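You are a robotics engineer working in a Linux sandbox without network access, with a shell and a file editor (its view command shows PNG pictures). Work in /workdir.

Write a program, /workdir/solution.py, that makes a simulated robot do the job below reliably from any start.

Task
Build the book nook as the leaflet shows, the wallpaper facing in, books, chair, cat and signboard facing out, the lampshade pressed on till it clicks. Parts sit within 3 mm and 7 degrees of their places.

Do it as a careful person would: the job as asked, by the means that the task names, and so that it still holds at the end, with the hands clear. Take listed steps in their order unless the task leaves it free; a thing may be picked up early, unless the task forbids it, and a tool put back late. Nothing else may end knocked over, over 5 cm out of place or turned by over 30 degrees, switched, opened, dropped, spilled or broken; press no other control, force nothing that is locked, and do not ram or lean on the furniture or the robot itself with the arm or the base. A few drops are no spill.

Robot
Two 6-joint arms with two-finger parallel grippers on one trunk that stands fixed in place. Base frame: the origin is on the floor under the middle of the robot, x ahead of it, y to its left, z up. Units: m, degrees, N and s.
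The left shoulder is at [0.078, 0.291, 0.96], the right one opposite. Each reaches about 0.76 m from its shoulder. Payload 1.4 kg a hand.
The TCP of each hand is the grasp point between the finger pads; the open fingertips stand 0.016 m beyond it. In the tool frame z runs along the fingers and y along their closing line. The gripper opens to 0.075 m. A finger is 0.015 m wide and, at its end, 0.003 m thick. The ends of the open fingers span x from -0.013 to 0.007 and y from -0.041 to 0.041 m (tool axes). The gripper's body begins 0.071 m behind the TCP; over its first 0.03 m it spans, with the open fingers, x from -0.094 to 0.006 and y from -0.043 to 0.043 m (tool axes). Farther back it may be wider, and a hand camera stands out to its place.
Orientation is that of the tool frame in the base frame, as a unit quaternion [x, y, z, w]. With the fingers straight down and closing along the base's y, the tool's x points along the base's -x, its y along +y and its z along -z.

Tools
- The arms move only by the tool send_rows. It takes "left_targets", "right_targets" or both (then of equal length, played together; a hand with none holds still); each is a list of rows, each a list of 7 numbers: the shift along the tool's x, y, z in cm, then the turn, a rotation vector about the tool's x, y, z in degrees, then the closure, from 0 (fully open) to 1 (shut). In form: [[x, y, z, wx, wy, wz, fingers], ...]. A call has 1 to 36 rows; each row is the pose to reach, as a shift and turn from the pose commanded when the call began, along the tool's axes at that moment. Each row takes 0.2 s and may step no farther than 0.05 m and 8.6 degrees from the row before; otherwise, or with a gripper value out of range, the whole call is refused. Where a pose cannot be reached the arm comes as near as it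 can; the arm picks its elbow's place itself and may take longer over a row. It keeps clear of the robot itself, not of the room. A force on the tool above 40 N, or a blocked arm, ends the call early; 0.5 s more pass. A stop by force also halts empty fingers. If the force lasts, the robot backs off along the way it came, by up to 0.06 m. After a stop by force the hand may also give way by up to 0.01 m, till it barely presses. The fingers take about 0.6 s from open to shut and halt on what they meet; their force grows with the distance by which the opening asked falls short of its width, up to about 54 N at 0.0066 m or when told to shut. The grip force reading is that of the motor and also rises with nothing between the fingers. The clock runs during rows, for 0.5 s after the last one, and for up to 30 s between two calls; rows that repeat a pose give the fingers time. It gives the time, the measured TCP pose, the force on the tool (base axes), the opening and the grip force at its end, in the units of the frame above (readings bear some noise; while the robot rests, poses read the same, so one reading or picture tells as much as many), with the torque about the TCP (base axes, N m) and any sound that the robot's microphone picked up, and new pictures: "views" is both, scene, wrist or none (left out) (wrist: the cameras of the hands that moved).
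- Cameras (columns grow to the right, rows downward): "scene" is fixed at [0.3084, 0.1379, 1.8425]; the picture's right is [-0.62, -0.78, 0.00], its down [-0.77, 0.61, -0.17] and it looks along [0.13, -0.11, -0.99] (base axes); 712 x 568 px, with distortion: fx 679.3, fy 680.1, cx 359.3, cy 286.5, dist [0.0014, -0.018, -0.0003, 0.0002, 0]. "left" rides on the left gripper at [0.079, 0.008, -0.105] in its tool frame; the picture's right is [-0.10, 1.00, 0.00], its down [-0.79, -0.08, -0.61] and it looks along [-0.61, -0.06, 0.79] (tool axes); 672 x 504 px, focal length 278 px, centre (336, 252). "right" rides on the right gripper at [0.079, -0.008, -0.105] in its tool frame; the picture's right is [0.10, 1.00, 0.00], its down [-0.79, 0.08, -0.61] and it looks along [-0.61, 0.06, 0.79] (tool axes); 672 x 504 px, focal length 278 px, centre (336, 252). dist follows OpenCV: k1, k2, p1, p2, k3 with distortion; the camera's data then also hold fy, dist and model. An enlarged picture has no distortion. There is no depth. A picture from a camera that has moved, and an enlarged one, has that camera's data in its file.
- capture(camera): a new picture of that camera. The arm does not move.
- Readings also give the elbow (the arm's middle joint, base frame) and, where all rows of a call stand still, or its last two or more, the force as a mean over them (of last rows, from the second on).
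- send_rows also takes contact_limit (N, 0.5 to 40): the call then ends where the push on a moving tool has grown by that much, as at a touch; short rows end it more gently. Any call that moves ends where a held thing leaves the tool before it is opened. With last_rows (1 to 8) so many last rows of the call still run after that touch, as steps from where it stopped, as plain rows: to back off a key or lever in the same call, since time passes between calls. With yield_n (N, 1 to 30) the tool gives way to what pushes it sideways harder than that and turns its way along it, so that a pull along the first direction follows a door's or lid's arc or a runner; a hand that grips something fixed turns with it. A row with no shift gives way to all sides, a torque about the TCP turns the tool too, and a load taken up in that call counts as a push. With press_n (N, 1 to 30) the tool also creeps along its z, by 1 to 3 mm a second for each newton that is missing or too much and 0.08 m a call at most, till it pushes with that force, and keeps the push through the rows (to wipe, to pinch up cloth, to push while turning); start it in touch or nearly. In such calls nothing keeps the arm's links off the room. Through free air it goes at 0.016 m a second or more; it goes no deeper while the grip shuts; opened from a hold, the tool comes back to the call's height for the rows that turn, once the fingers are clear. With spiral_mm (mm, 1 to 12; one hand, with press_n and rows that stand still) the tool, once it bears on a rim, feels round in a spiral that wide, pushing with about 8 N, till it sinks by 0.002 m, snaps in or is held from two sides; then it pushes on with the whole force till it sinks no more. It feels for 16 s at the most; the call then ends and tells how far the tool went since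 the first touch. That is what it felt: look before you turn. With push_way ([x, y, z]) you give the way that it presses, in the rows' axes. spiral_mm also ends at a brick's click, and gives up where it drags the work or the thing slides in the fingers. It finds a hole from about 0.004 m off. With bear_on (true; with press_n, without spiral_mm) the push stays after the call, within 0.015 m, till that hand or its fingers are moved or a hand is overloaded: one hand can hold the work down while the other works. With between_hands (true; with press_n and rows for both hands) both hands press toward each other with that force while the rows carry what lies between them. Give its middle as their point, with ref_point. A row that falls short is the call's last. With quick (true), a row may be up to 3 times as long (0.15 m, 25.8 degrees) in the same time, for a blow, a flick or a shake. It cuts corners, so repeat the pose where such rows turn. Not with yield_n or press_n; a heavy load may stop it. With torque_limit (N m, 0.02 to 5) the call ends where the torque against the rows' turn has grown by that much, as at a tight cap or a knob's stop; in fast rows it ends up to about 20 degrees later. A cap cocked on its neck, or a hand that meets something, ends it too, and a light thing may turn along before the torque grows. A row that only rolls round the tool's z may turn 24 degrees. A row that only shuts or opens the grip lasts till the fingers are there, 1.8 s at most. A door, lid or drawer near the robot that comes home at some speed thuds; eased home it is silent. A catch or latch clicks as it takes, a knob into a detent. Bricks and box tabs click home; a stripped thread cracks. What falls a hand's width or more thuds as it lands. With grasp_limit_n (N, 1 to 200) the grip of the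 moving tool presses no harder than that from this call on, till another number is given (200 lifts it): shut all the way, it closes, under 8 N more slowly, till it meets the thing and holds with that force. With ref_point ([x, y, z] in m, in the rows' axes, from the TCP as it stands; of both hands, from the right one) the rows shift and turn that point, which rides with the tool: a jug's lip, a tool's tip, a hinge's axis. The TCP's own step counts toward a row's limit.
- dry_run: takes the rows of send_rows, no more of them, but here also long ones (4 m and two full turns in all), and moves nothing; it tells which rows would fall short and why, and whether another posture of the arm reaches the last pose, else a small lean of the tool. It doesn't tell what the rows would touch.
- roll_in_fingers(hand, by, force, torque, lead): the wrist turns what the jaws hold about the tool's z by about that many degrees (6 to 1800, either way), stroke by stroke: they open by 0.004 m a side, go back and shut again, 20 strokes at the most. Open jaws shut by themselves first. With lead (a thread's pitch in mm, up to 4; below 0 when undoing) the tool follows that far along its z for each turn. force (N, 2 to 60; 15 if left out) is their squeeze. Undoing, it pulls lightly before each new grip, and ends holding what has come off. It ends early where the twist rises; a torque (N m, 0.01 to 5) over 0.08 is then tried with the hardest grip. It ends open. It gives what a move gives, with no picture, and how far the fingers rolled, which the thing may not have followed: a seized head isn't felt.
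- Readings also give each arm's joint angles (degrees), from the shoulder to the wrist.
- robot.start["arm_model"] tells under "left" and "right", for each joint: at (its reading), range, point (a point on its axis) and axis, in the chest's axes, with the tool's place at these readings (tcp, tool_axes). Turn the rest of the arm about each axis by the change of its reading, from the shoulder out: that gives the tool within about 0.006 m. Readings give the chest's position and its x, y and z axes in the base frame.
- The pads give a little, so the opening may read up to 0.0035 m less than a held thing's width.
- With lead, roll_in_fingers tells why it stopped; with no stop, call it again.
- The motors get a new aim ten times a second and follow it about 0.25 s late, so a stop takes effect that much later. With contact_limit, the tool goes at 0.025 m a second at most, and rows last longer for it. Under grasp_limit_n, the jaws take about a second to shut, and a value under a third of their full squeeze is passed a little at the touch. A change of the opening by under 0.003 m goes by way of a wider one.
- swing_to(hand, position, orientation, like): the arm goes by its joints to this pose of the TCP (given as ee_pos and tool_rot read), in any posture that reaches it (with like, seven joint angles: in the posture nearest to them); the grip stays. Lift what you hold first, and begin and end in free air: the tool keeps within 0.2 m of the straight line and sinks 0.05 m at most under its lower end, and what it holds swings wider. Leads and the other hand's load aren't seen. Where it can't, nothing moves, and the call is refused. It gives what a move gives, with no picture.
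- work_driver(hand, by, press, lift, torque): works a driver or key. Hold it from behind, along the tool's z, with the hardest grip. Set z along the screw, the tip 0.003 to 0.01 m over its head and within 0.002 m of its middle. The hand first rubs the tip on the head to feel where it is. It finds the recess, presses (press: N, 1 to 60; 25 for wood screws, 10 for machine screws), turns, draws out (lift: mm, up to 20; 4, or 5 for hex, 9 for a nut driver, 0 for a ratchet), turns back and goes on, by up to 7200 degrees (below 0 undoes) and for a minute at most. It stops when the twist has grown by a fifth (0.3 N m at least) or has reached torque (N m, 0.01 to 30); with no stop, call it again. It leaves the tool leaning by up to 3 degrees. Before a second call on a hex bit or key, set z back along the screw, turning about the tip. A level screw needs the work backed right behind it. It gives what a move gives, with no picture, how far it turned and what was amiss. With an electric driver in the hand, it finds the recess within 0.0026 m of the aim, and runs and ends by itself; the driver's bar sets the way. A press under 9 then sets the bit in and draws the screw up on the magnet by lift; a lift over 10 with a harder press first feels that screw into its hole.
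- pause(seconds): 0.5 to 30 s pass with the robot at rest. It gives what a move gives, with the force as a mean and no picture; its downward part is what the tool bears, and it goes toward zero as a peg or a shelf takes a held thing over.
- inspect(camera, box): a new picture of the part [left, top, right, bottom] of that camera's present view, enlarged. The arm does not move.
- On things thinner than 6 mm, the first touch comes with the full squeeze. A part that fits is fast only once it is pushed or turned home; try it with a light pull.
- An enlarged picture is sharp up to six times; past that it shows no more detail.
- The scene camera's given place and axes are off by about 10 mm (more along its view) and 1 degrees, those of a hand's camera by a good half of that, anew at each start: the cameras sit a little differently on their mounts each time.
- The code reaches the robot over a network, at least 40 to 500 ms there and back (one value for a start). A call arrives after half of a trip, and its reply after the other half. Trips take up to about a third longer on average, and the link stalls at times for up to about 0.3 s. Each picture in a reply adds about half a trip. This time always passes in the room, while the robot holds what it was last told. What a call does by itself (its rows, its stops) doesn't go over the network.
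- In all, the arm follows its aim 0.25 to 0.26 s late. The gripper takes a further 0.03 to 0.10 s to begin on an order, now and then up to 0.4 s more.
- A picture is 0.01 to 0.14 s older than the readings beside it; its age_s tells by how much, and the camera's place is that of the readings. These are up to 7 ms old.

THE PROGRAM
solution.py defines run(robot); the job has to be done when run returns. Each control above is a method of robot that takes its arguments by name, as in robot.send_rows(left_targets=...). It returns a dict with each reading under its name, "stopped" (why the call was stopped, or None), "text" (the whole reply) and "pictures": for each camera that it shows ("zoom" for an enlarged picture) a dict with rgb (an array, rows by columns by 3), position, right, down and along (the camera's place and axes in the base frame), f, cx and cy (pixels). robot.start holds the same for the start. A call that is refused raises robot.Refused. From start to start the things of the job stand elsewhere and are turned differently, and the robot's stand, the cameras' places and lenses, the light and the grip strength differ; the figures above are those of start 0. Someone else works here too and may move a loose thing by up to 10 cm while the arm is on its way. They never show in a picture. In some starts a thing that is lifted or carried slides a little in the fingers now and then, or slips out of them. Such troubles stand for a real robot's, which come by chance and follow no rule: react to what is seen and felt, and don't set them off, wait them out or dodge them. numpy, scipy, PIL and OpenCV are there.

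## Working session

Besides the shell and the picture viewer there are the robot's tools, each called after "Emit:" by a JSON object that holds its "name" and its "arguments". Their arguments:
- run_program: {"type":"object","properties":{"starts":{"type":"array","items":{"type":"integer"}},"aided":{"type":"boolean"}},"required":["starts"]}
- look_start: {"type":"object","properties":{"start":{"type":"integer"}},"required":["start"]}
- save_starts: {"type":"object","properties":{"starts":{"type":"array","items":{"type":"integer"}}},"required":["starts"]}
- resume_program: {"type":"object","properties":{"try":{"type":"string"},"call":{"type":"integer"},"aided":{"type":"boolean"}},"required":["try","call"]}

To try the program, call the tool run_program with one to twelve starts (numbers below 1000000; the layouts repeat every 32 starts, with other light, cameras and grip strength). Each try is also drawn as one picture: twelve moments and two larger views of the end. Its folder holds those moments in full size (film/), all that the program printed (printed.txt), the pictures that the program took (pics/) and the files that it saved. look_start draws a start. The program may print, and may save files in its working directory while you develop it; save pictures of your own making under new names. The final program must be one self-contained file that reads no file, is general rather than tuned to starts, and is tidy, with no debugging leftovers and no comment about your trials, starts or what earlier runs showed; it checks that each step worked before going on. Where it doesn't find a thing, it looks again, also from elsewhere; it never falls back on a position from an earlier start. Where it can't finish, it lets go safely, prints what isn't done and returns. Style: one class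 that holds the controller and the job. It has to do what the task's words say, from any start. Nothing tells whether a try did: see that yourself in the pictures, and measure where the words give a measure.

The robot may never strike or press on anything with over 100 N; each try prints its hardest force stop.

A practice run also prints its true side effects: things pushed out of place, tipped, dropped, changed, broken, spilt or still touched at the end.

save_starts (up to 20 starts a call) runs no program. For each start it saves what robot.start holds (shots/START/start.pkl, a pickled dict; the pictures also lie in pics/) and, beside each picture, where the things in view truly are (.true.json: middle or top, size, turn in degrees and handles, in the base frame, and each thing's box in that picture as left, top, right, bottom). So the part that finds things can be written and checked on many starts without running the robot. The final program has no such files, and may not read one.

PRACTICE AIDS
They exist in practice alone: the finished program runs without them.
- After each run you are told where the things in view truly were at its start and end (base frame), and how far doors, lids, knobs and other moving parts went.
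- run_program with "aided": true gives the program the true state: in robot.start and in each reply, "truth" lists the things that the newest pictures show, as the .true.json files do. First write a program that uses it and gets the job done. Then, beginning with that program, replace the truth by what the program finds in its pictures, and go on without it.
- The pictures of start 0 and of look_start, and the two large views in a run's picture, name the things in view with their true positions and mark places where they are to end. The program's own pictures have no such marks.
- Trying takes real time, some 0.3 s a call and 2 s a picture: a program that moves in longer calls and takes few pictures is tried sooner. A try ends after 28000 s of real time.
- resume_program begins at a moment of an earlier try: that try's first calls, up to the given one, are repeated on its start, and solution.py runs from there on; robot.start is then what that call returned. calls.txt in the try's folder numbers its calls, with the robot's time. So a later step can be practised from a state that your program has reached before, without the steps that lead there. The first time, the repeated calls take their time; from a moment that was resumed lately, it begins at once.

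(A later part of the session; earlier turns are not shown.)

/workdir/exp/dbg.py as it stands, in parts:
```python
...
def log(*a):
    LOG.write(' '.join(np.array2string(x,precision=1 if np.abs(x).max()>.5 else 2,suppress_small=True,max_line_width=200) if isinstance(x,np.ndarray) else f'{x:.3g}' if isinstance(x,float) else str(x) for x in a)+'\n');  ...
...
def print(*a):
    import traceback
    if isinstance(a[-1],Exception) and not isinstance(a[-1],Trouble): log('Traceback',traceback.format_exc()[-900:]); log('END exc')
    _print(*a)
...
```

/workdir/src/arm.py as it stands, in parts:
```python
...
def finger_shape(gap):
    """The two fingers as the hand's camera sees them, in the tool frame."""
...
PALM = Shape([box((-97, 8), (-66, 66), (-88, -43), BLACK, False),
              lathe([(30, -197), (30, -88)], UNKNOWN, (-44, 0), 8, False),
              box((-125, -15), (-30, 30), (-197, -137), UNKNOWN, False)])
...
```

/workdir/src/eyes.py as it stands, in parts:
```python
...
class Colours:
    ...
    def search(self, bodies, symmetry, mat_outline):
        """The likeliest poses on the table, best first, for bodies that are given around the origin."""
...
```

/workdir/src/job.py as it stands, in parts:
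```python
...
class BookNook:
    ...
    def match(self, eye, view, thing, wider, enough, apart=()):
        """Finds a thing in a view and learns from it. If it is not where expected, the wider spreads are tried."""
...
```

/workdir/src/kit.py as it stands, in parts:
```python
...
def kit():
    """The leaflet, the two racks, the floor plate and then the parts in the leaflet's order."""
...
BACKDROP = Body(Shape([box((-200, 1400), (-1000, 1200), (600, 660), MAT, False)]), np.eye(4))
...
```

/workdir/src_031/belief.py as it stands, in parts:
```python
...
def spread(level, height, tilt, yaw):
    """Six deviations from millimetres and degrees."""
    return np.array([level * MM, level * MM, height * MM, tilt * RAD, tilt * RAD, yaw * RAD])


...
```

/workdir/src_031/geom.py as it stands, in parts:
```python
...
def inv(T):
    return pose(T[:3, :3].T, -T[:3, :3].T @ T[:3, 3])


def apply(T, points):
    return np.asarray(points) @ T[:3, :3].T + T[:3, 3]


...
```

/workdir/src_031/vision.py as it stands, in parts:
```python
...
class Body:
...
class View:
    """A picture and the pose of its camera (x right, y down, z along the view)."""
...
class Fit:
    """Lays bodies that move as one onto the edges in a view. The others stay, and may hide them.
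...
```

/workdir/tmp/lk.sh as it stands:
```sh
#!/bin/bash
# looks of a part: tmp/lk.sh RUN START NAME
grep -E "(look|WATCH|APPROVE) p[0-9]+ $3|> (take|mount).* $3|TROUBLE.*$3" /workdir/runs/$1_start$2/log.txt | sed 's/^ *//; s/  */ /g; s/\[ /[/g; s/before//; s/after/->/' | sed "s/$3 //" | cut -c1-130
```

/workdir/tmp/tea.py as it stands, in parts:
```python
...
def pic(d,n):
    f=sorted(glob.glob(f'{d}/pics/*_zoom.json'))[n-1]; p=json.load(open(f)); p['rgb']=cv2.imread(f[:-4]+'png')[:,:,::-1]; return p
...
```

```bash
cd /workdir && ls -t tmp/*.py | head -30; for f in tmp/tea*.py; do echo "== $f"; head -c 1500 $f; done; cat tmp/new.py
```

```text
tmp/q30.py
tmp/rc.py
tmp/e3.py
tmp/q26.py
tmp/q25.py
tmp/q24.py
tmp/q23.py
tmp/q22.py
tmp/q21.py
tmp/q20.py
tmp/dry.py
tmp/e2.py
tmp/e1.py
tmp/q18.py
tmp/q17.py
tmp/q16.py
tmp/q15.py
tmp/tea4.py
tmp/e.py
tmp/tea3.py
tmp/tea2.py
tmp/tea.py
tmp/raw.py
tmp/q14.py
tmp/q13.py
tmp/q12.py
tmp/q11.py
tmp/q10.py
tmp/q9.py
tmp/crop.py
== tmp/tea.py
exec(open('/workdir/tmp/new.py').read()); from sd import rd
import re
def pic(d,n):
    f=sorted(glob.glob(f'{d}/pics/*_zoom.json'))[n-1]; p=json.load(open(f)); p['rgb']=cv2.imread(f[:-4]+'png')[:,:,::-1]; return p
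def truth(st,name):
    d=json.load(open(f'/workdir/shots/{st%32+32}/pics/000_scene.true.json'))
    d=d if isinstance(d,list) else d.get('things',d.values())
    return next((x for x in d if name in x['name']),None)
if __name__=='__main__':
  out=[]
  for d in sorted(glob.glob('/workdir/runs/0[123]*_start*')):
    if not os.path.exists(d+'/fits.pkl'): continue
    st=int(d.split('start')[1]); tr=truth(st,'teapot')
    if not tr: continue
    try:
      for f in rd(d+'/fits.pkl'):
        if f['name']=='teapot' and 'balance' in f:
            T=f['pose']; ontable=abs(T[2,3]-.74)<.004 and not f['held'] and math.dist(T[:2,3],tr['centre'][:2])<.03
            out.append(dict(d=d,n=f['n'],cam=f['cam'],balance=f['balance'],pose=T,eye=f['eye'],held=f['held'],yaw=tr['yaw'] if ontable else None,hand=f['hand'],others=f['others'],support=f['support']))
    except Exception as e: print(d,e)
  pickle.dump(out,open('/workdir/tmp/tea.pkl','wb'))
  for o in out:
    if o['yaw'] is not None: print(o['d'][-11:],o['n'],o['eye'][0],round(o['support'],2),round(wrap(yaw_of(o['pose'])-o['yaw']*RAD)/RAD),end=' | ')
  print(len(out),sum(o['held'] for o in out))
== tmp/tea2.py
__name__='x'; exec(open('/workdir/tmp/tea.py').read())
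ALL=[o for o in pickle.load(open('/workdir/tmp/tea.pkl','rb')) if o['n']<=len(glob.glob(o['d']+'/pics/*_zoom.json'))]; D=[o for o in ALL if o['yaw'] is not None and o['eye']!='scene']; print(len(ALL),len(D))
def crop(v,T,shape,size=300,half=.019,edges=True):
    c=v.project(apply(T,(0,0,.008))); r=half*v.f[0]/np.linalg.norm(T[:3,3]-v.eye); k=size/2/r
    M=np.array([[k,0,size/2-k*c[0]],[0,k,size/2-k*c[1]]]); im=cv2.warpAffine(v.rgb[:,:,::-1].copy(),M,(size,size),flags=cv2.INTER_CUBIC)
    im=np.uint8(np.clip(im*(150/np.median(im)),0,255))
    if edges:
      for u in visible_edges(v,[Body(shape,T)],[BACKDROP],900)[1]: 
        p=np.round(M@np.r_[u,1]).astype(int)
        if 0<=p.min() and p.max()<size: im[p[1],p[0]]=(0,0,255)
    return im
if len(sys.argv)>1:
  ims=[]; sh=teapot_shape()
  for o in D[-20:]:
    v=View(pic(o['d'],o['n']),o['cam'],o['balance']); T=upright(*o['pose'][:3,3],o['yaw']*RAD)
    f=Fit(v,[Body(sh,T)],np.diag(spread(1.5,1.5,.01,.5)**2),[BACKDROP]).search(20)
    im=crop(v,f.motion@T,sh); cv2.putText(im,f"{o['d'][-11:]} {o['n']} {f.support:.2f}",(2,12),0,.4,(0,255,255)); ims.append(im)
  while len(ims)%5: ims.append(0*ims[0])
  cv2.imwrite('/workdir/tmp/a.png',np.vstack([np.hstack(ims[i:i+5]) for i in range(0,len(ims),5)]))
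== tmp/tea3.py
sys_argv=__import__('sys').argv; del sys_argv[1:]
exec(open('/workdir/tmp/tea2.py').read())
def rod(a,b,r,paint):
    a,b=np.array([a[0],0,a[1]],float),np.array([b[0],0,b[1]],float); w=unit(b-a); u=np.cross(w,(0,1,0)); t=np.arange(12)*math.pi/6
    ring=r*(np.outer(np.cos(t),u)+np.outer(np.sin(t),(0,1,0)))
    return Solid(np.r_[a+ring,b+ring],paint)
def shape(p):
    china=(185,188,172)
    prof=[(p[0],0),(p[1],5),(p[2],9.3),(p[3],10.8),(p[4],13.5),(p[5],p[6])]
    belly=lathe(prof,china)
    h=[(-7,p[7]),(-p[8],p[9]),(-p[8],p[10]),(-6,p[11])]; s=[(7,p[13]),(p[14],p[15]),(p[16],p[17])]
    return Shape([belly]+[rod(a,b,p[12],china) for a,b in zip(h,h[1:])]+[rod(a,b,p[18],china) for a,b in zip(s,s[1:])])
p=np.array([6.8,8.45,8.15,7.3,5,1.5,16.1, 4,11.8,5,11,12,1, 6,11,7.5,12.7,12.2,1.2])
V=[(View(pic(o['d'],o['n']),o['cam'],o['balance']),upright(*o['pose'][:3,3],o['yaw']*RAD)) for o in D]
def refit(sh):
    for i,(v,T) in enumerate(V):
        f=Fit(v,[Body(sh,T)],np.diag(spread(1.5,1.5,.3,1)**2),[BACKDROP]).search(12); V[i]=v,f.motion@T
def score(sh,sig):
    t=0
    for v,T in V:
        P,px,ac,col=visible_edges(v,[Body(sh,T)],[BACKDROP],900); off,w=edge_candidates(v,px,ac,col,6); t+=np.mean((np.sqrt(w)*np.exp(-.5*(off/sig)**2)).max(1))
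    return t/len(V)
for sig,st in ((2.5,.5),(2,.4),(1.5,.25),(1.2,.15),(1.2,.1)):
    refit(shape(p)); best=score(shape(p),sig)
    for rep in range(2):
      for i in range(len(p)):
        for d in (st,-st):
            q=p.copy(); q[i]+=== tmp/tea4.py
import sys; del sys.argv[1:]
exec(open('/workdir/tmp/tea2.py').read())
K={k.name:k for k in kit()}; sh=teapot_shape()
for o in [o for o in ALL if o['yaw'] is not None]:
    v=View(pic(o['d'],o['n']),o['cam'],o['balance']); others=[Body(K[n].shape,T) for n,T in o['others']]
    if o['hand']: others+=[Body(finger_shape(o['hand'][1]),o['hand'][0]),Body(PALM,o['hand'][0])]
    res=[]; C=Colours(v,others)
    for k in range(12):
        T=upright(*o['pose'][:3,3],(o['yaw']+13+30*k)*RAD); cov=np.diag(spread(3,1.5,.2,11.7)**2); b=[Body(sh,T)]
        f=Fit(v,b,cov,others+[BACKDROP]).search(int(np.clip(3*blur_of(v,b,cov),6,90))); M=f.motion@T
        res.append((wrap(yaw_of(M)-o['yaw']*RAD)/RAD,f.support,C.scores([Body(sh,M)],count=250)[0][0],M))
    good=max([r for r in res if abs(r[0])<20],key=lambda r:r[1]+min(r[2],.6),default=(99,0,0)); bad=max([r for r in res if abs(r[0])>=20],key=lambda r:r[1]+min(r[2],.6))
    pts=apply(good[3],np.random.default_rng(0).normal(size=(50,3))*.002+(0,0,.009)); col=np.exp(np.median(logs(v.sample(v.project(pts)[None])[0])+v.balance,0))-8
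    print(o['d'][-11:],o['n'],o['eye'],'good',np.array(good[:3]),'bad',np.array(bad[:3]),col.round())
import sys,pickle,time,glob,json,os
for f in ['geom','vision','kit','belief','arm','room','eyes','job']: exec(compile(open(f'/workdir/src/{f}.py').read(),f'/workdir/src/{f}.py','exec'))
sys.path.insert(0,'/workdir/tmp'); from mont import mont
np.set_printoptions(precision=2,suppress=True,linewidth=170)
class Fake:
    def __init__(s,n): s.start=pickle.load(open(f'/workdir/shots/{n}/start.pkl','rb'))
class Scene:
    """offline robot with scene zooms from tiles"""
    def __init__(s,n,run='012'):
        s.D=D=pickle.load(open(f'/workdir/runs/{run}_start{n}/D.pkl','rb')); s.start=D['start']; s.truth=D['start']['truth']; s.calls=0
        W=D['whole']; h,w=W['rgb'].shape[:2]; s.big=np.zeros((4*h,4*w,3),np.uint8); base=View(W)
        for b,p,_ in D['tiles']:
            v=View(p); xs,ys=np.meshgrid(np.arange(4*b[0],4*b[2]),np.arange(4*b[1],4*b[3]))
            px=v.project(base.eye+base.rays(np.stack([(xs+.5)/4-.5,(ys+.5)/4-.5],-1))).astype(np.float32)
            s.big[ys,xs]=cv2.remap(p['rgb'],px[...,0],px[...,1],cv2.INTER_LINEAR,borderMode=cv2.BORDER_REPLICATE)
    def inspect(s,camera,box):
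        s.calls+=1; W=dict(s.D['whole']); h,w=W['rgb'].shape[:2]; k=w/(box[2]-box[0])
        if k>1.01:
            M=np.array([[4/k,0,4*box[0]+2/k-.5],[0,4/k,4*box[1]+2/k-.5]]); src=s.big if k>3 else cv2.GaussianBlur(s.big,(0,0),1.6/k)
            W.update(rgb=cv2.warpAffine(src,M,(w,h),flags=cv2.INTER_CUBIC|cv2.WARP_INVERSE_MAP,borderMode=cv2.BORDER_REPLICATE),f=W['f']*k,cx=(W['cx']-box[0])*k,cy=(W['cy']-box[1])*k)
        return {'pictures':{'zoom':W}}
```

```bash
cd /workdir && cat src/vision.py | sed -n 95,296p
```

```text
            slope = ways[i] @ solid.planes[:, :3].T
            t = -(solid.planes[:, :3] @ origin + solid.planes[:, 3] + shrink) / np.where(slope == 0, 1e-12, slope)
            entries = np.where(slope < 0, t, -np.inf)
            face, enter = entries.argmax(1), entries.max(1)
            hit = (enter > 0) & (enter < np.where(slope >= 0, t, np.inf).min(1)) & (enter < depth[i])
            if hit.any():
                i, n = i[hit], solid.planes[face[hit], :3]
                depth[i], normal[i] = enter[hit], n @ R.T
                colour[i] = solid.colours(origin + ways[i] * enter[hit, None], n)
    return depth, colour, normal


def logs(rgb):
    return np.log(np.asarray(rgb, np.float32) + 8)


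def chroma(log_rgb):
    return log_rgb[..., ::2] - log_rgb[..., 1:2]


class View:
    """A picture and the pose of its camera (x right, y down, z along the view)."""

    def __init__(self, picture, at=None, balance=(0, 0, 0)):
        self.rgb = picture["rgb"]
        axes = np.array([picture["right"], picture["down"], picture["along"]]).T
        self.given = pose(Rotation.from_matrix(axes).as_matrix(), picture["position"])
        self.pose = self.given if at is None else at
        self.f = np.array([picture["f"], picture.get("fy", picture["f"])])
        self.centre = np.array([picture["cx"], picture["cy"]]) - 0.5
        self.size = np.array(self.rgb.shape[1::-1])
        self.balance = np.array(balance, np.float32)
        self.smooth = cv2.GaussianBlur(self.rgb.astype(np.float32), (0, 0), 0.6)

    @property
    def eye(self):
        return self.pose[:3, 3]

    def project(self, points):
        c = (points - self.eye) @ self.pose[:3, :3]
        return c[..., :2] / np.maximum(c[..., 2:], 1e-3) * self.f + self.centre

    def rays(self, pixels):
        d = (np.asarray(pixels) - self.centre) / self.f
        return unit(np.concatenate([d, np.ones_like(d[..., :1])], -1)) @ self.pose[:3, :3].T

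    def on_level(self, pixels, z):
        rays = self.rays(pixels)
        return self.eye + rays * (z - self.eye[2]) / rays[..., 2:]

    def inside(self, pixels, margin=3):
        return ((pixels > margin) & (pixels < self.size - 1 - margin)).all(-1)

    def sample(self, pixels):
        p = pixels.astype(np.float32)
        return cv2.remap(self.smooth, p[..., 0], p[..., 1], cv2.INTER_LINEAR, borderMode=cv2.BORDER_REPLICATE)


def visible_edges(view, targets, others, most):
    """Points on the edges that the view should show: place, pixel, image normal and the colours on both sides."""
    ends = []
    for body in targets:
        edges = body.shape.edges
        sight = unit(apply(inv(body.pose), view.eye) - edges[:, 0])
        one, two = (sight * edges[:, 2]).sum(1), (sight * edges[:, 3]).sum(1)
        keep = (one * two < 0) | (body.shape.crease & (np.minimum(one, two) > 0.12))
        ends.append(apply(body.pose, edges[keep, :2]))
    ends = np.concatenate(ends)
    middle = np.maximum((ends.mean(1) - view.eye) @ view.pose[:3, 2], 0.04)
    sight = unit(ends.mean(1) - view.eye)
    length = np.linalg.norm(np.cross(ends[:, 1] - ends[:, 0], sight), axis=1) * view.f[0] / middle
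    total = np.cumsum(length)
    s = np.arange(2, total[-1] if len(total) else 0, 4.0)
    k = np.searchsorted(total, s)
    way = ends[k, 1] - ends[k, 0]
    points = ends[k, 1] - way * ((total[k] - s) / length[k])[:, None]
    keep = np.flatnonzero(view.inside(view.project(points)) & ((points - view.eye) @ view.pose[:3, 2] > 0.03))
    keep = keep[np.linspace(0, len(keep) - 1, min(len(keep), most)).astype(int)]
    points, way = points[keep], unit(way[keep])
    bodies = list(targets) + list(others)
    distance = np.linalg.norm(points - view.eye, axis=1)
    keep = cast(view.eye, unit(points - view.eye), bodies, 0.12 * MM)[0] > distance
    points, way, distance = points[keep], way[keep], distance[keep]
    pixels = view.project(points)
    along = unit(view.project(points + way * 1e-5) - pixels)
    across = along[:, ::-1] * (-1, 1)
    depth, colour, normal = (a.reshape(2, len(points), *a.shape[1:]) for a in cast(
        view.eye, view.rays(np.concatenate([pixels - 2 * across, pixels + 2 * across])), bodies))
    step = 25 * distance / view.f[0]
    same = ((np.nan_to_num(colour[0]) == np.nan_to_num(colour[1])).all(1) & ((normal[0] * normal[1]).sum(1) > 0.9)
            & (np.abs(np.minimum(depth, 9)[0] - np.minimum(depth, 9)[1]) < step))
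    keep = ~same & (depth.min(0) > distance - step)
    return points[keep], pixels[keep], across[keep], colour[:, keep]


def edge_candidates(view, pixels, across, colours, reach):
    """Where, across each expected edge, the picture has steps, and how well each fits the expected colours."""
    s = np.arange(-reach - 4, reach + 5)
    line = pixels[:, None] + across[:, None] * s[:, None]
    along = across[:, None, ::-1] * (1, -1)
    rgb = sum(view.sample(line + along * t) for t in (-2.4, -1.2, 0, 1.2, 2.4)) / 5
    level = logs(rgb) + view.balance
    slope = np.linalg.norm(rgb[:, 4:-2] - rgb[:, 2:-4], axis=2)
    before, at, after = slope[:, :-2], slope[:, 1:-1], slope[:, 2:]
    peak = (at >= before) & (at > after) & view.inside(line[:, 4:-4], 1)
    offset = s[4:-4] + 0.5 * (before - after) / np.minimum(before - 2 * at + after, -1e-6)
    contrast = at / (rgb[:, 4:-4].mean(2) + 40)
    weight = peak * contrast ** 2 / (contrast ** 2 + 0.16 ** 2)
    for seen, wanted in ((level[:, 1:-7], colours[0]), (level[:, 7:-1], colours[1])):
        spread = 0.2 ** 2 + (4 * np.exp(-seen.mean(2))) ** 2
        miss = ((chroma(seen) - chroma(logs(wanted))[:, None]) ** 2).sum(2) / spread
        miss += (np.maximum(np.abs(seen.mean(2) - logs(wanted).mean(1)[:, None]) - 0.6, 0) / 0.35) ** 2
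        weight = weight * np.where(np.isnan(miss), 0.7, 0.25 + 0.75 * np.exp(-0.5 * miss))
    best = np.argsort(-weight, axis=1)[:, :2 + reach // 3]
    weight = np.take_along_axis(weight, best, 1)
    return np.where(weight > 0, np.take_along_axis(offset, best, 1), 1e3), weight


class Fit:
    """Lays bodies that move as one onto the edges in a view. The others stay, and may hide them.

    The unknown is a small shift and turn in the first body's frame, with the covariance expected beforehand.
    Afterwards: motion (base frame), support (share of the plain edges that were found) and count (edge points in sight).
    """

    def __init__(self, view, bodies, covariance, others=()):
        self.view, self.frame, self.bodies, self.others = view, bodies[0].pose, bodies, others
        self.covariance, self.prior = covariance, np.linalg.inv(covariance)
        self.vector = np.zeros(6)
        self.support, self.count, self.evidence, self.plainness = 0.0, 0, np.zeros((6, 6)), None

    @property
    def motion(self):
        return self.frame @ from_vector(self.vector) @ inv(self.frame)

    def gather(self, reach):
        view, motion = self.view, self.motion
        bodies = [Body(body.shape, motion @ body.pose) for body in self.bodies]
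        points, pixels, across, colours = visible_edges(view, bodies, self.others, 450 + 50 * len(bodies))
        self.count = len(points)
        if self.count < 12:
            return None
        contrast = np.square(colours[0] - colours[1]).sum(1) / (colours.mean((0, 2)) + 40) ** 2
        self.plainness = np.nan_to_num(np.maximum(contrast / (contrast + 0.3 ** 2), 0.1), nan=0.7)
        c = (points - view.eye) @ view.pose[:3, :3]
        g = across * view.f / c[:, 2:]
        g = np.c_[g, -(g * c[:, :2]).sum(1) / c[:, 2]] @ view.pose[:3, :3].T
        rows = np.c_[g, np.cross(points - bodies[0].pose[:3, 3], g)] @ np.kron(np.eye(2), self.frame[:3, :3])
        return rows, *edge_candidates(view, pixels, across, colours, reach)

    @staticmethod
    def match(found, step, sigma):
        rows, offsets, weights = found
        return weights * np.exp(-0.5 * ((offsets - (rows @ step)[:, None]) / sigma) ** 2)

    def descend(self, found, step, sigmas):
        rows, offsets, _ = found
        for sigma in sigmas:
            match = self.match(found, step, sigma)
            total = match.sum(1) + 0.08
            trust = min(1.0, 150 / len(rows)) / max(sigma, 0.7) ** 2
            self.evidence = trust * rows.T @ (rows * (match.sum(1) / total)[:, None])
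            pull = trust * rows.T @ ((match * offsets).sum(1) / total)
            step = np.linalg.solve(self.evidence + self.prior, pull - self.prior @ self.vector)
        return step

    def merit(self, found, step, sigma):
        v = self.vector + step
        return 60 * np.log(1 + self.match(found, step, sigma).max(1) / 0.15).mean() - 0.5 * v @ self.prior @ v

    def search(self, reach):
        """Tries the shifts that move the outline by up to so many pixels, and refines the best few."""
        found = self.gather(int(reach * 1.2) + 3)
        if found:
            rows = found[0]
            root = np.linalg.cholesky(self.covariance)
            gain, axes = np.linalg.eigh(root.T @ rows.T @ rows @ root / len(rows))
            axes, gain = root @ axes[:, -3:], np.sqrt(2 * np.maximum(gain[-3:], 1e-9))
            pitch = max(2.0, reach / 7)
            ticks = [np.arange(-n, n + 1) * pitch / g for g in gain for n in [int(min(reach, 3 * g) / pitch)]]
            ticks[0] = ticks[0][np.abs(ticks[0]) * gain[0] < 3.5 * pitch]
            steps = np.stack(np.meshgrid(*ticks), -1).reshape(-1, 3) @ axes.T
            few = [a[::max(1, len(rows) // 150)] for a in found]
            order = list(np.argsort([-self.merit(few, step, 0.8 * pitch) for step in steps]))
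            tried = []
            while order and len(tried) < 5:
                first = steps[order[0]]
                tried.append(self.descend(found, first, np.geomspace(1.2 * pitch, 1.0, 14)))
                order = [k for k in order if np.sqrt(np.mean((few[0] @ (steps[k] - first)) ** 2)) > 1.2 * pitch]
            self.vector = self.vector + max(tried, key=lambda step: self.merit(found, step, 1.2))
        return self.refine()

    def refine(self, rounds=((7, 2.5), (4, 1.2))):
        for reach, sigma in rounds:
            found = self.gather(reach)
            if not found:
                self.support = 0.0
                return self
            step = self.descend(found, np.zeros(6), np.geomspace(sigma, 0.8, 8))
            self.vector = self.vector + step
            self.support = np.average(np.minimum(self.match(found, step, 1.0).max(1) / 0.25, 1), weights=self.plainness)
        return self
```

```bash
cd /workdir && cat > tmp/q31.py <<'E'
__name__='x'; exec(open('/workdir/tmp/tea.py').read())
K={k.name:k for k in kit()}; names=['pot plant','lamp stand','lampshade','footstool','table leg','table disc','teapot','armchair','red shelf','blue shelf','cat','railing']
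out=[]
for d in sorted(glob.glob('/workdir/runs/03[123]_start*')):
    ok={}
    for l in open(d+'/log.txt'):
        m=re.match(r'\s*APPROVE p(\d+) (.*) True',l)
        if m: ok[m[2]]=int(m[1])
    F=list(rd(d+'/fits.pkl')); last={}
    for f in F:
        if f['name']=='floor' and f['eye']!='scene' and not f['held']: last[f['n']]=f
    for n,f in last.items():
        seated=[p for p in ok if ok[p]<=n]
        todo=[p for p in seated if p in names and n<ok[p]+25]
        if not todo: continue
        v=View(pic(d,n),f['cam'],f['balance']); held=[Body(K[g['name']].shape,g['pose']) for g in F if g['n']==n and g['held']][:1]
        hand=[Body(finger_shape(f['hand'][1]),f['hand'][0]),Body(PALM,f['hand'][0])]+held
        for p in todo:
            T=f['pose']@K[p].seat; others=[Body(K[q].shape,f['pose']@K[q].seat) for q in seated if q!=p]+[Body(K['floor'].shape,f['pose'])]+hand+[BACKDROP]
            s=apply(inv(T),v.eye); D=np.linalg.norm(s); s=s/D
            cov=np.diag(spread(.7,.7,.1,.3 if p!='teapot' else 2)**2); cov[:3,:3]+=np.outer(s,s)*(0.04*D)**2
            fit=Fit(v,[Body(K[p].shape,T)],cov,others).search(8)
            if fit.count>40 and fit.support>.6:
                out.append((p,d[-11:],n,fit.support,fit.count,D,fit.vector[:3]@s/D,math.degrees(math.acos(s[2])),v.f[0]))
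pickle.dump(out,open('tmp/q31.pkl','wb'))
for p in names:
    a=np.array([o[3:] for o in out if o[0]==p])
    if len(a):
        print(f'{p:11s} n{len(a)} toward the camera %: median {100*np.median(a[:,3]):.2f} sd {100*a[:,3].std():.2f}', ' by elevation:',[f'{100*np.median(a[k,3]):.1f}({k.sum()})' for lo,hi in ((0,35),(35,50),(50,65),(65,90)) for k in [(a[:,4]>=lo)&(a[:,4]<hi)] if k.any()])
E
time python3 tmp/q31.py
```

```text
pot plant   n40 toward the camera %: median 0.54 sd 0.55  by elevation: ['0.2(2)', '0.6(20)', '0.5(18)']
lamp stand  n102 toward the camera %: median -0.52 sd 0.71  by elevation: ['-0.3(40)', '-0.3(27)', '-0.6(4)', '-1.3(31)']
lampshade   n48 toward the camera %: median -1.08 sd 1.02  by elevation: ['-0.4(34)', '-1.8(9)', '-1.4(2)', '-2.3(3)']
footstool   n144 toward the camera %: median -0.18 sd 0.32  by elevation: ['-0.2(94)', '-0.1(11)', '0.3(24)', '-0.0(15)']
table leg   n40 toward the camera %: median -1.29 sd 0.90  by elevation: ['-0.6(16)', '-1.6(1)', '-1.9(18)', '-1.2(5)']
table disc  n98 toward the camera %: median 0.15 sd 0.47  by elevation: ['-0.1(39)', '-0.2(10)', '0.3(40)', '0.7(9)']
teapot      n67 toward the camera %: median -2.04 sd 0.74  by elevation: ['-1.7(26)', '-2.2(23)', '-2.3(16)', '-2.6(2)']
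armchair    n137 toward the camera %: median -0.65 sd 0.36  by elevation: ['-0.7(93)', '-0.6(12)', '-0.6(21)', '-0.4(11)']
red shelf   n89 toward the camera %: median 0.27 sd 0.64  by elevation: ['0.9(29)', '0.3(51)', '-0.0(9)']
blue shelf  n146 toward the camera %: median -0.08 sd 0.75  by elevation: ['-0.4(5)', '-0.0(18)', '-0.0(72)', '-0.2(51)']
cat         n60 toward the camera %: median 0.29 sd 0.92  by elevation: ['-0.5(29)', '0.7(31)']
railing     n55 toward the camera %: median 0.06 sd 0.47  by elevation: ['0.2(18)', '-0.1(10)', '0.1(27)']
real	0m56.198s
user	0m52.710s
sys	0m0.518s
```

```bash
cd /workdir && tmp/lk.sh 032 69 "table disc" | head -40; tmp/lk.sh 033 66 "table disc"; tmp/lk.sh 033 66 "lampshade"
```

```text
> take right lean -7.5 head 0 skew 0 [449.5 -249.2 740. 0.1] t647 c342 cpu47
> mount gap 32.5 in hand [2.5 0.5 -17.2 0.1 -8.6 -0. ] t664 c350 cpu47
look p144  [-0.7 -0.5 22.4 0.4 -0.3 -0.1] -> [-2.5 0.5 19.8 0.6 -0.4 -0.4] 
look p145  [0.3 -0.1 11. -0.8 -1.4 -0.2] -> [-1.5 -0.1 10.3 -0.8 -1.5 -0.3] 
look p146  [-0.4 0.7 5.2 0.2 0.2 0.1] -> [-1.6 1.3 4.4 0.1 0.1 -0. ] 
look p147  [1. -0.3 9.2 -0.7 -1.7 -0.1] -> [-0.2 0.3 8.7 -0.8 -1.7 -0.3] 
look p148  [-0.3 0.7 4.9 0.1 0.2 -0.2] -> [-1.7 1.3 4.3 0.1 0.1 -0.3] 
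WATCH p148  [-2.6 1. 21.3 0.2 0.1 -0.1] -> [-2.6 1. 21.3 0.2 0.1 -0.1]
look p149  [1.6 -0.1 9.8 -0.8 -1.7 -0.1] -> [-0.5 0.3 9.5 -0.9 -1.6 -0.2] 
look p150  [-1.2 0.8 4.9 0.3 0.4 -0. ] -> [-1.4 1.9 4.3 0.2 0.2 -0.1] 
look p151  [1.4 0.8 8. -0.9 -1.6 0.1] -> [0.3 0.7 7.7 -0.8 -1.3 -0.3] 
look p152  [-0.8 2.5 4.3 0.3 0.5 -0.1] -> [-2.4 3.2 4. 0.4 0.5 -0.1] 
look p153  [-0.6 -2.2 9.3 -0.8 -1.6 -0.3] -> [-2.5 -0.6 8.8 -0.8 -1.5 -0.5] 
look p154  [-0.5 -1.7 10.6 -0.4 -1.3 0.1] -> [-0.8 -0.3 8.9 -0.5 -1.4 -0.2] 
look p155  [-0.5 -0.8 4.1 0. 0.3 -0.2] -> [-2.7 -1.2 4.2 0.1 0.4 -0.2] 
WATCH p155  [-2.7 -1.4 20.9 0.1 0.3 -0.1] -> [-2.7 -1.4 20.9 0.1 0.3 -0.1]
look p156  [0.6 -0.1 10.2 -0.6 -1.6 0.1] -> [-1.4 1.7 9.7 -0.6 -1.4 -0.1] 
look p157  [-0.7 -0.9 8.2 -0.6 -1.3 0.1] -> [-1.8 -0.1 6.7 -0.7 -1.5 -0.1] 
look p158  [0.5 0.8 10.2 -0.8 -1.4 -0.2] -> [-0.9 1. 9.2 -0.8 -1.5 -0.3] 
look p159  [-0.7 -0.3 4.2 -0.1 0.1 -0.1] -> [-1.7 1.6 3.9 0. 0.1 -0.3] 
look p160  [0.8 2.9 10.4 -0.5 -1.4 -0. ] -> [-0.7 3.9 10.1 -0.5 -1.3 -0.3] 
look p161  [0.6 3.1 9.3 -0.6 -1.4 -0.1] -> [-0.3 3.5 7.4 -0.7 -1.5 -0.2] 
look p162  [-0.3 2.5 9.7 -0.7 -1.3 0.1] -> [-1.2 3.9 8.3 -0.7 -1.5 -0.2] 
look p163  [1.2 2.4 4. -0.1 0. 0.1] -> [-0.2 3.8 4. -0. -0. -0.1] 
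look p164  [-1. -3.4 10. -0.6 -1.5 -0.1] -> [-2.9 -2.8 10. -0.5 -1.3 -0.2] 
look p165  [-1.4 -4. 4.4 0.2 0.1 0.1] -> [-2. -2.9 3.9 0.2 -0.1 -0.2] 
!! TROUBLE the does not go into its seat t779 c425 p167
> take right lean -7.5 head 345 skew 0 [434.9 -107.7 740. 15. ] t788 c428 cpu59
> mount gap 32.3 in hand [3.2 0.3 -16.9 -0.9 -8.6 14.9] t802 c435 cpu59
look p172  [0.6 -0.3 20.2 -0.2 -0.6 0. ] -> [-1.7 1. 18.2 0.1 -0.4 -0. ] 
look p173  [-0.5 -0.2 12.3 -0.5 -1.3 0.1] -> [-2.1 0.4 11.8 -0.3 -1.4 0.1] 
look p174  [-0.2 1.4 10. -0.5 -1.3 -0.2] -> [-2.2 1. 8.5 -0.5 -1.5 -0.3] 
look p175  [-1.4 -0.5 10.3 -0.7 -1.1 0.1] -> [-2.2 0.4 8.7 -0.6 -1.2 -0.1] 
look p176  [-1.2 0.3 3.8 -0.1 0.1 -0.1] -> [-3.1 1.1 3.9 0. 0. -0.2] 
look p177  [-0.5 -0.6 10.4 -0.7 -1.6 0.1] -> [-1.6 0.9 10.3 -0.6 -1.6 -0.1] 
look p178  [0.6 -0.5 0.2 -0.3 0.1 -0.1] -> [-1. -0.3 -0.3 -0.2 -0. -0.1] 
APPROVE p179 True [-0.22 0.08 -0.01 0.17 0.27 -0. ]
> take right lean 43 head 15 skew 0 [674.3 -47. 740. -0.4] t748 c383 cpu47
> mount gap 32 in hand [-6.3 -0.4 -15.9 -6. 43.4 -14.1] t763 c391 cpu47
look p151  [-2.1 -1.8 19.8 1.9 -0.8 0.4] -> [-2.5 -1.8 17.8 2. -1. 0.6] 
look p152  [0.1 1.1 9.6 1.3 0.9 0. ] -> [0.2 0.9 9.3 1.4 0.8 0. ] 
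look p153  [0.6 0.1 6.2 0. -0.3 -0.2] -> [1.2 0.4 5.8 0. -0.4 -0.2] 
look p154  [-0.7 0.1 8.4 0.7 0.6 0. ] -> [-0.7 0. 8.5 0.8 0.6 0.1] 
look p155  [-1.3 1.1 6.3 0.1 -0. 0.1] -> [-1.1 1. 5.8 0.1 -0.1 -0. ] 
WATCH p155  [-0.3 -0.2 20.6 -0. -0.2 0.1] -> [-0.3 -0.2 20.6 -0. -0.2 0.1]
look p156  [-0.1 -0.8 8.5 1. 1.2 0.1] -> [-0.6 -1. 8.6 1. 1.2 0.2] 
look p157  [0.2 1. 6.1 0.2 -0.2 -0.2] -> [0.3 0.8 5.7 0.2 -0.2 -0.1] 
look p158  [-1.9 -2.4 7.6 0.9 1.2 0.1] -> [-0.7 -2.4 6.4 0.8 1.1 -0. ] 
look p159  [-1.3 -1.6 7.3 1.1 1.1 0.1] -> [-1.7 -1.4 7.6 1.1 1.2 0.1] 
look p160  [-1.4 -0.4 5.7 0.3 0.1 -0. ] -> [-1.2 -0.2 5.7 0.3 0. 0. ] 
look p161  [-1.6 -0.2 9.9 1.1 0.8 0.2] -> [-2.2 -0.3 10.1 1.1 0.9 0.2] 
look p162  [-0.1 0.4 8.2 0.9 0.9 0.2] -> [-0.2 0.4 8.2 0.9 0.9 0.2] 
look p163  [-0.8 2. 5.8 0.1 0. 0.2] -> [-0.5 1.8 5.6 0.1 -0.1 0.2] 
WATCH p163  [-0.3 1.9 21. 0. -0.2 0.2] -> [-0.3 1.9 21. 0. -0.2 0.2]
look p164  [-1. 1.1 11.4 1.3 1. 0.2] -> [-0.8 1.3 11.4 1.3 1.1 0.1] 
look p165  [-1.6 -0.6 5.8 0.2 0.1 -0. ] -> [-0.9 -0.3 5.6 0.2 0. 0. ] 
look p166  [-1.9 -3.4 9.6 1.3 1.1 -0.1] -> [-2.2 -3.6 9.1 1.3 1.1 -0. ] 
look p167  [-0.4 -3.4 1.1 0.1 -0.3 -0.2] -> [-0.7 -3.5 1.1 0.1 -0.3 -0.2] 
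APPROVE p168 True [0.05 0.27 0.12 0.17 0.08 0. ]
> take right lean 15 head 15 skew 0 [512.3 -124.1 740. 0.1] t417 c213 cpu31
> mount gap 24.2 in hand [-1.3 -0.1 -20.1 -1. 14.9 -15.3] t430 c221 cpu31
look p98  [-1.4 3.1 25.7 -2.8 -0.4 0.1] -> [-0. 1.3 24.2 -3.7 -0.8 -0.1] 
look p99  [-0.2 -1.2 9.8 -1.8 -0.7 -0.2] -> [-0.7 -1.6 9.2 -2.3 -0.7 -0.2] 
look p100  [0.5 -3.3 2.1 -0.3 -0.1 -0.1] -> [0.6 -3.1 3. -0.4 -0.1 0. ] 
look p101  [0. 0.1 9.8 -1.5 -0.5 -0.1] -> [-0.7 0.3 9.9 -1.5 -0.5 -0.1] 
look p102  [0.1 -0.7 2.4 0. 0.1 -0.1] -> [0.2 -0.8 2.5 0. 0. -0.1] 
WATCH p103  [1.9 -5.3 17.4 -0.5 -0.3 -0.2] -> [1.9 -5.4 17.5 -0.5 -0.3 -0.1]
look p104  [0.2 -0.7 9.1 -1.4 -0.5 0. ] -> [0.5 -0.4 8.6 -1.3 -0.5 0. ] 
look p105  [0.7 -0.5 2.3 -0. -0. -0.1] -> [0.6 -0.9 2.3 -0. -0. -0.2] 
look p106  [1.3 -1.2 9.8 -1.4 -0.7 0.1] -> [1.4 -1. 9.9 -1.3 -0.5 0.1] 
look p107  [0.7 -2.7 2.7 0.3 0.2 -0.1] -> [1.5 -2.7 2.3 0.3 0.2 -0.1] 
look p108  [-1.2 2.2 9.7 -1.2 -0.4 0.1] -> [-0.4 2.4 9.7 -1. -0.4 0.1] 
look p109  [0.5 0.5 2.4 0.1 -0.1 -0.3] -> [-1.4 -0.3 2.3 0.2 0.1 -0.2] 
WATCH p110  [0.5 -5.8 18.9 -0.1 -0.1 -0.3] -> [1.8 -7. 20.9 2.1 1.2 -0.2]
look p111  [0.2 0.1 10.1 -1.1 -0.6 -0. ] -> [0.7 -0.4 9.7 -2.4 -1.3 0. ] 
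look p112  [-0.1 -1.2 -0.3 0.1 0.1 0. ] -> [0.1 -0.9 -0.3 -0.2 -0.1 0. ] 
APPROVE p113 True [-0. 0.3 -0.1 -0.6 -0.2 0. ]
```

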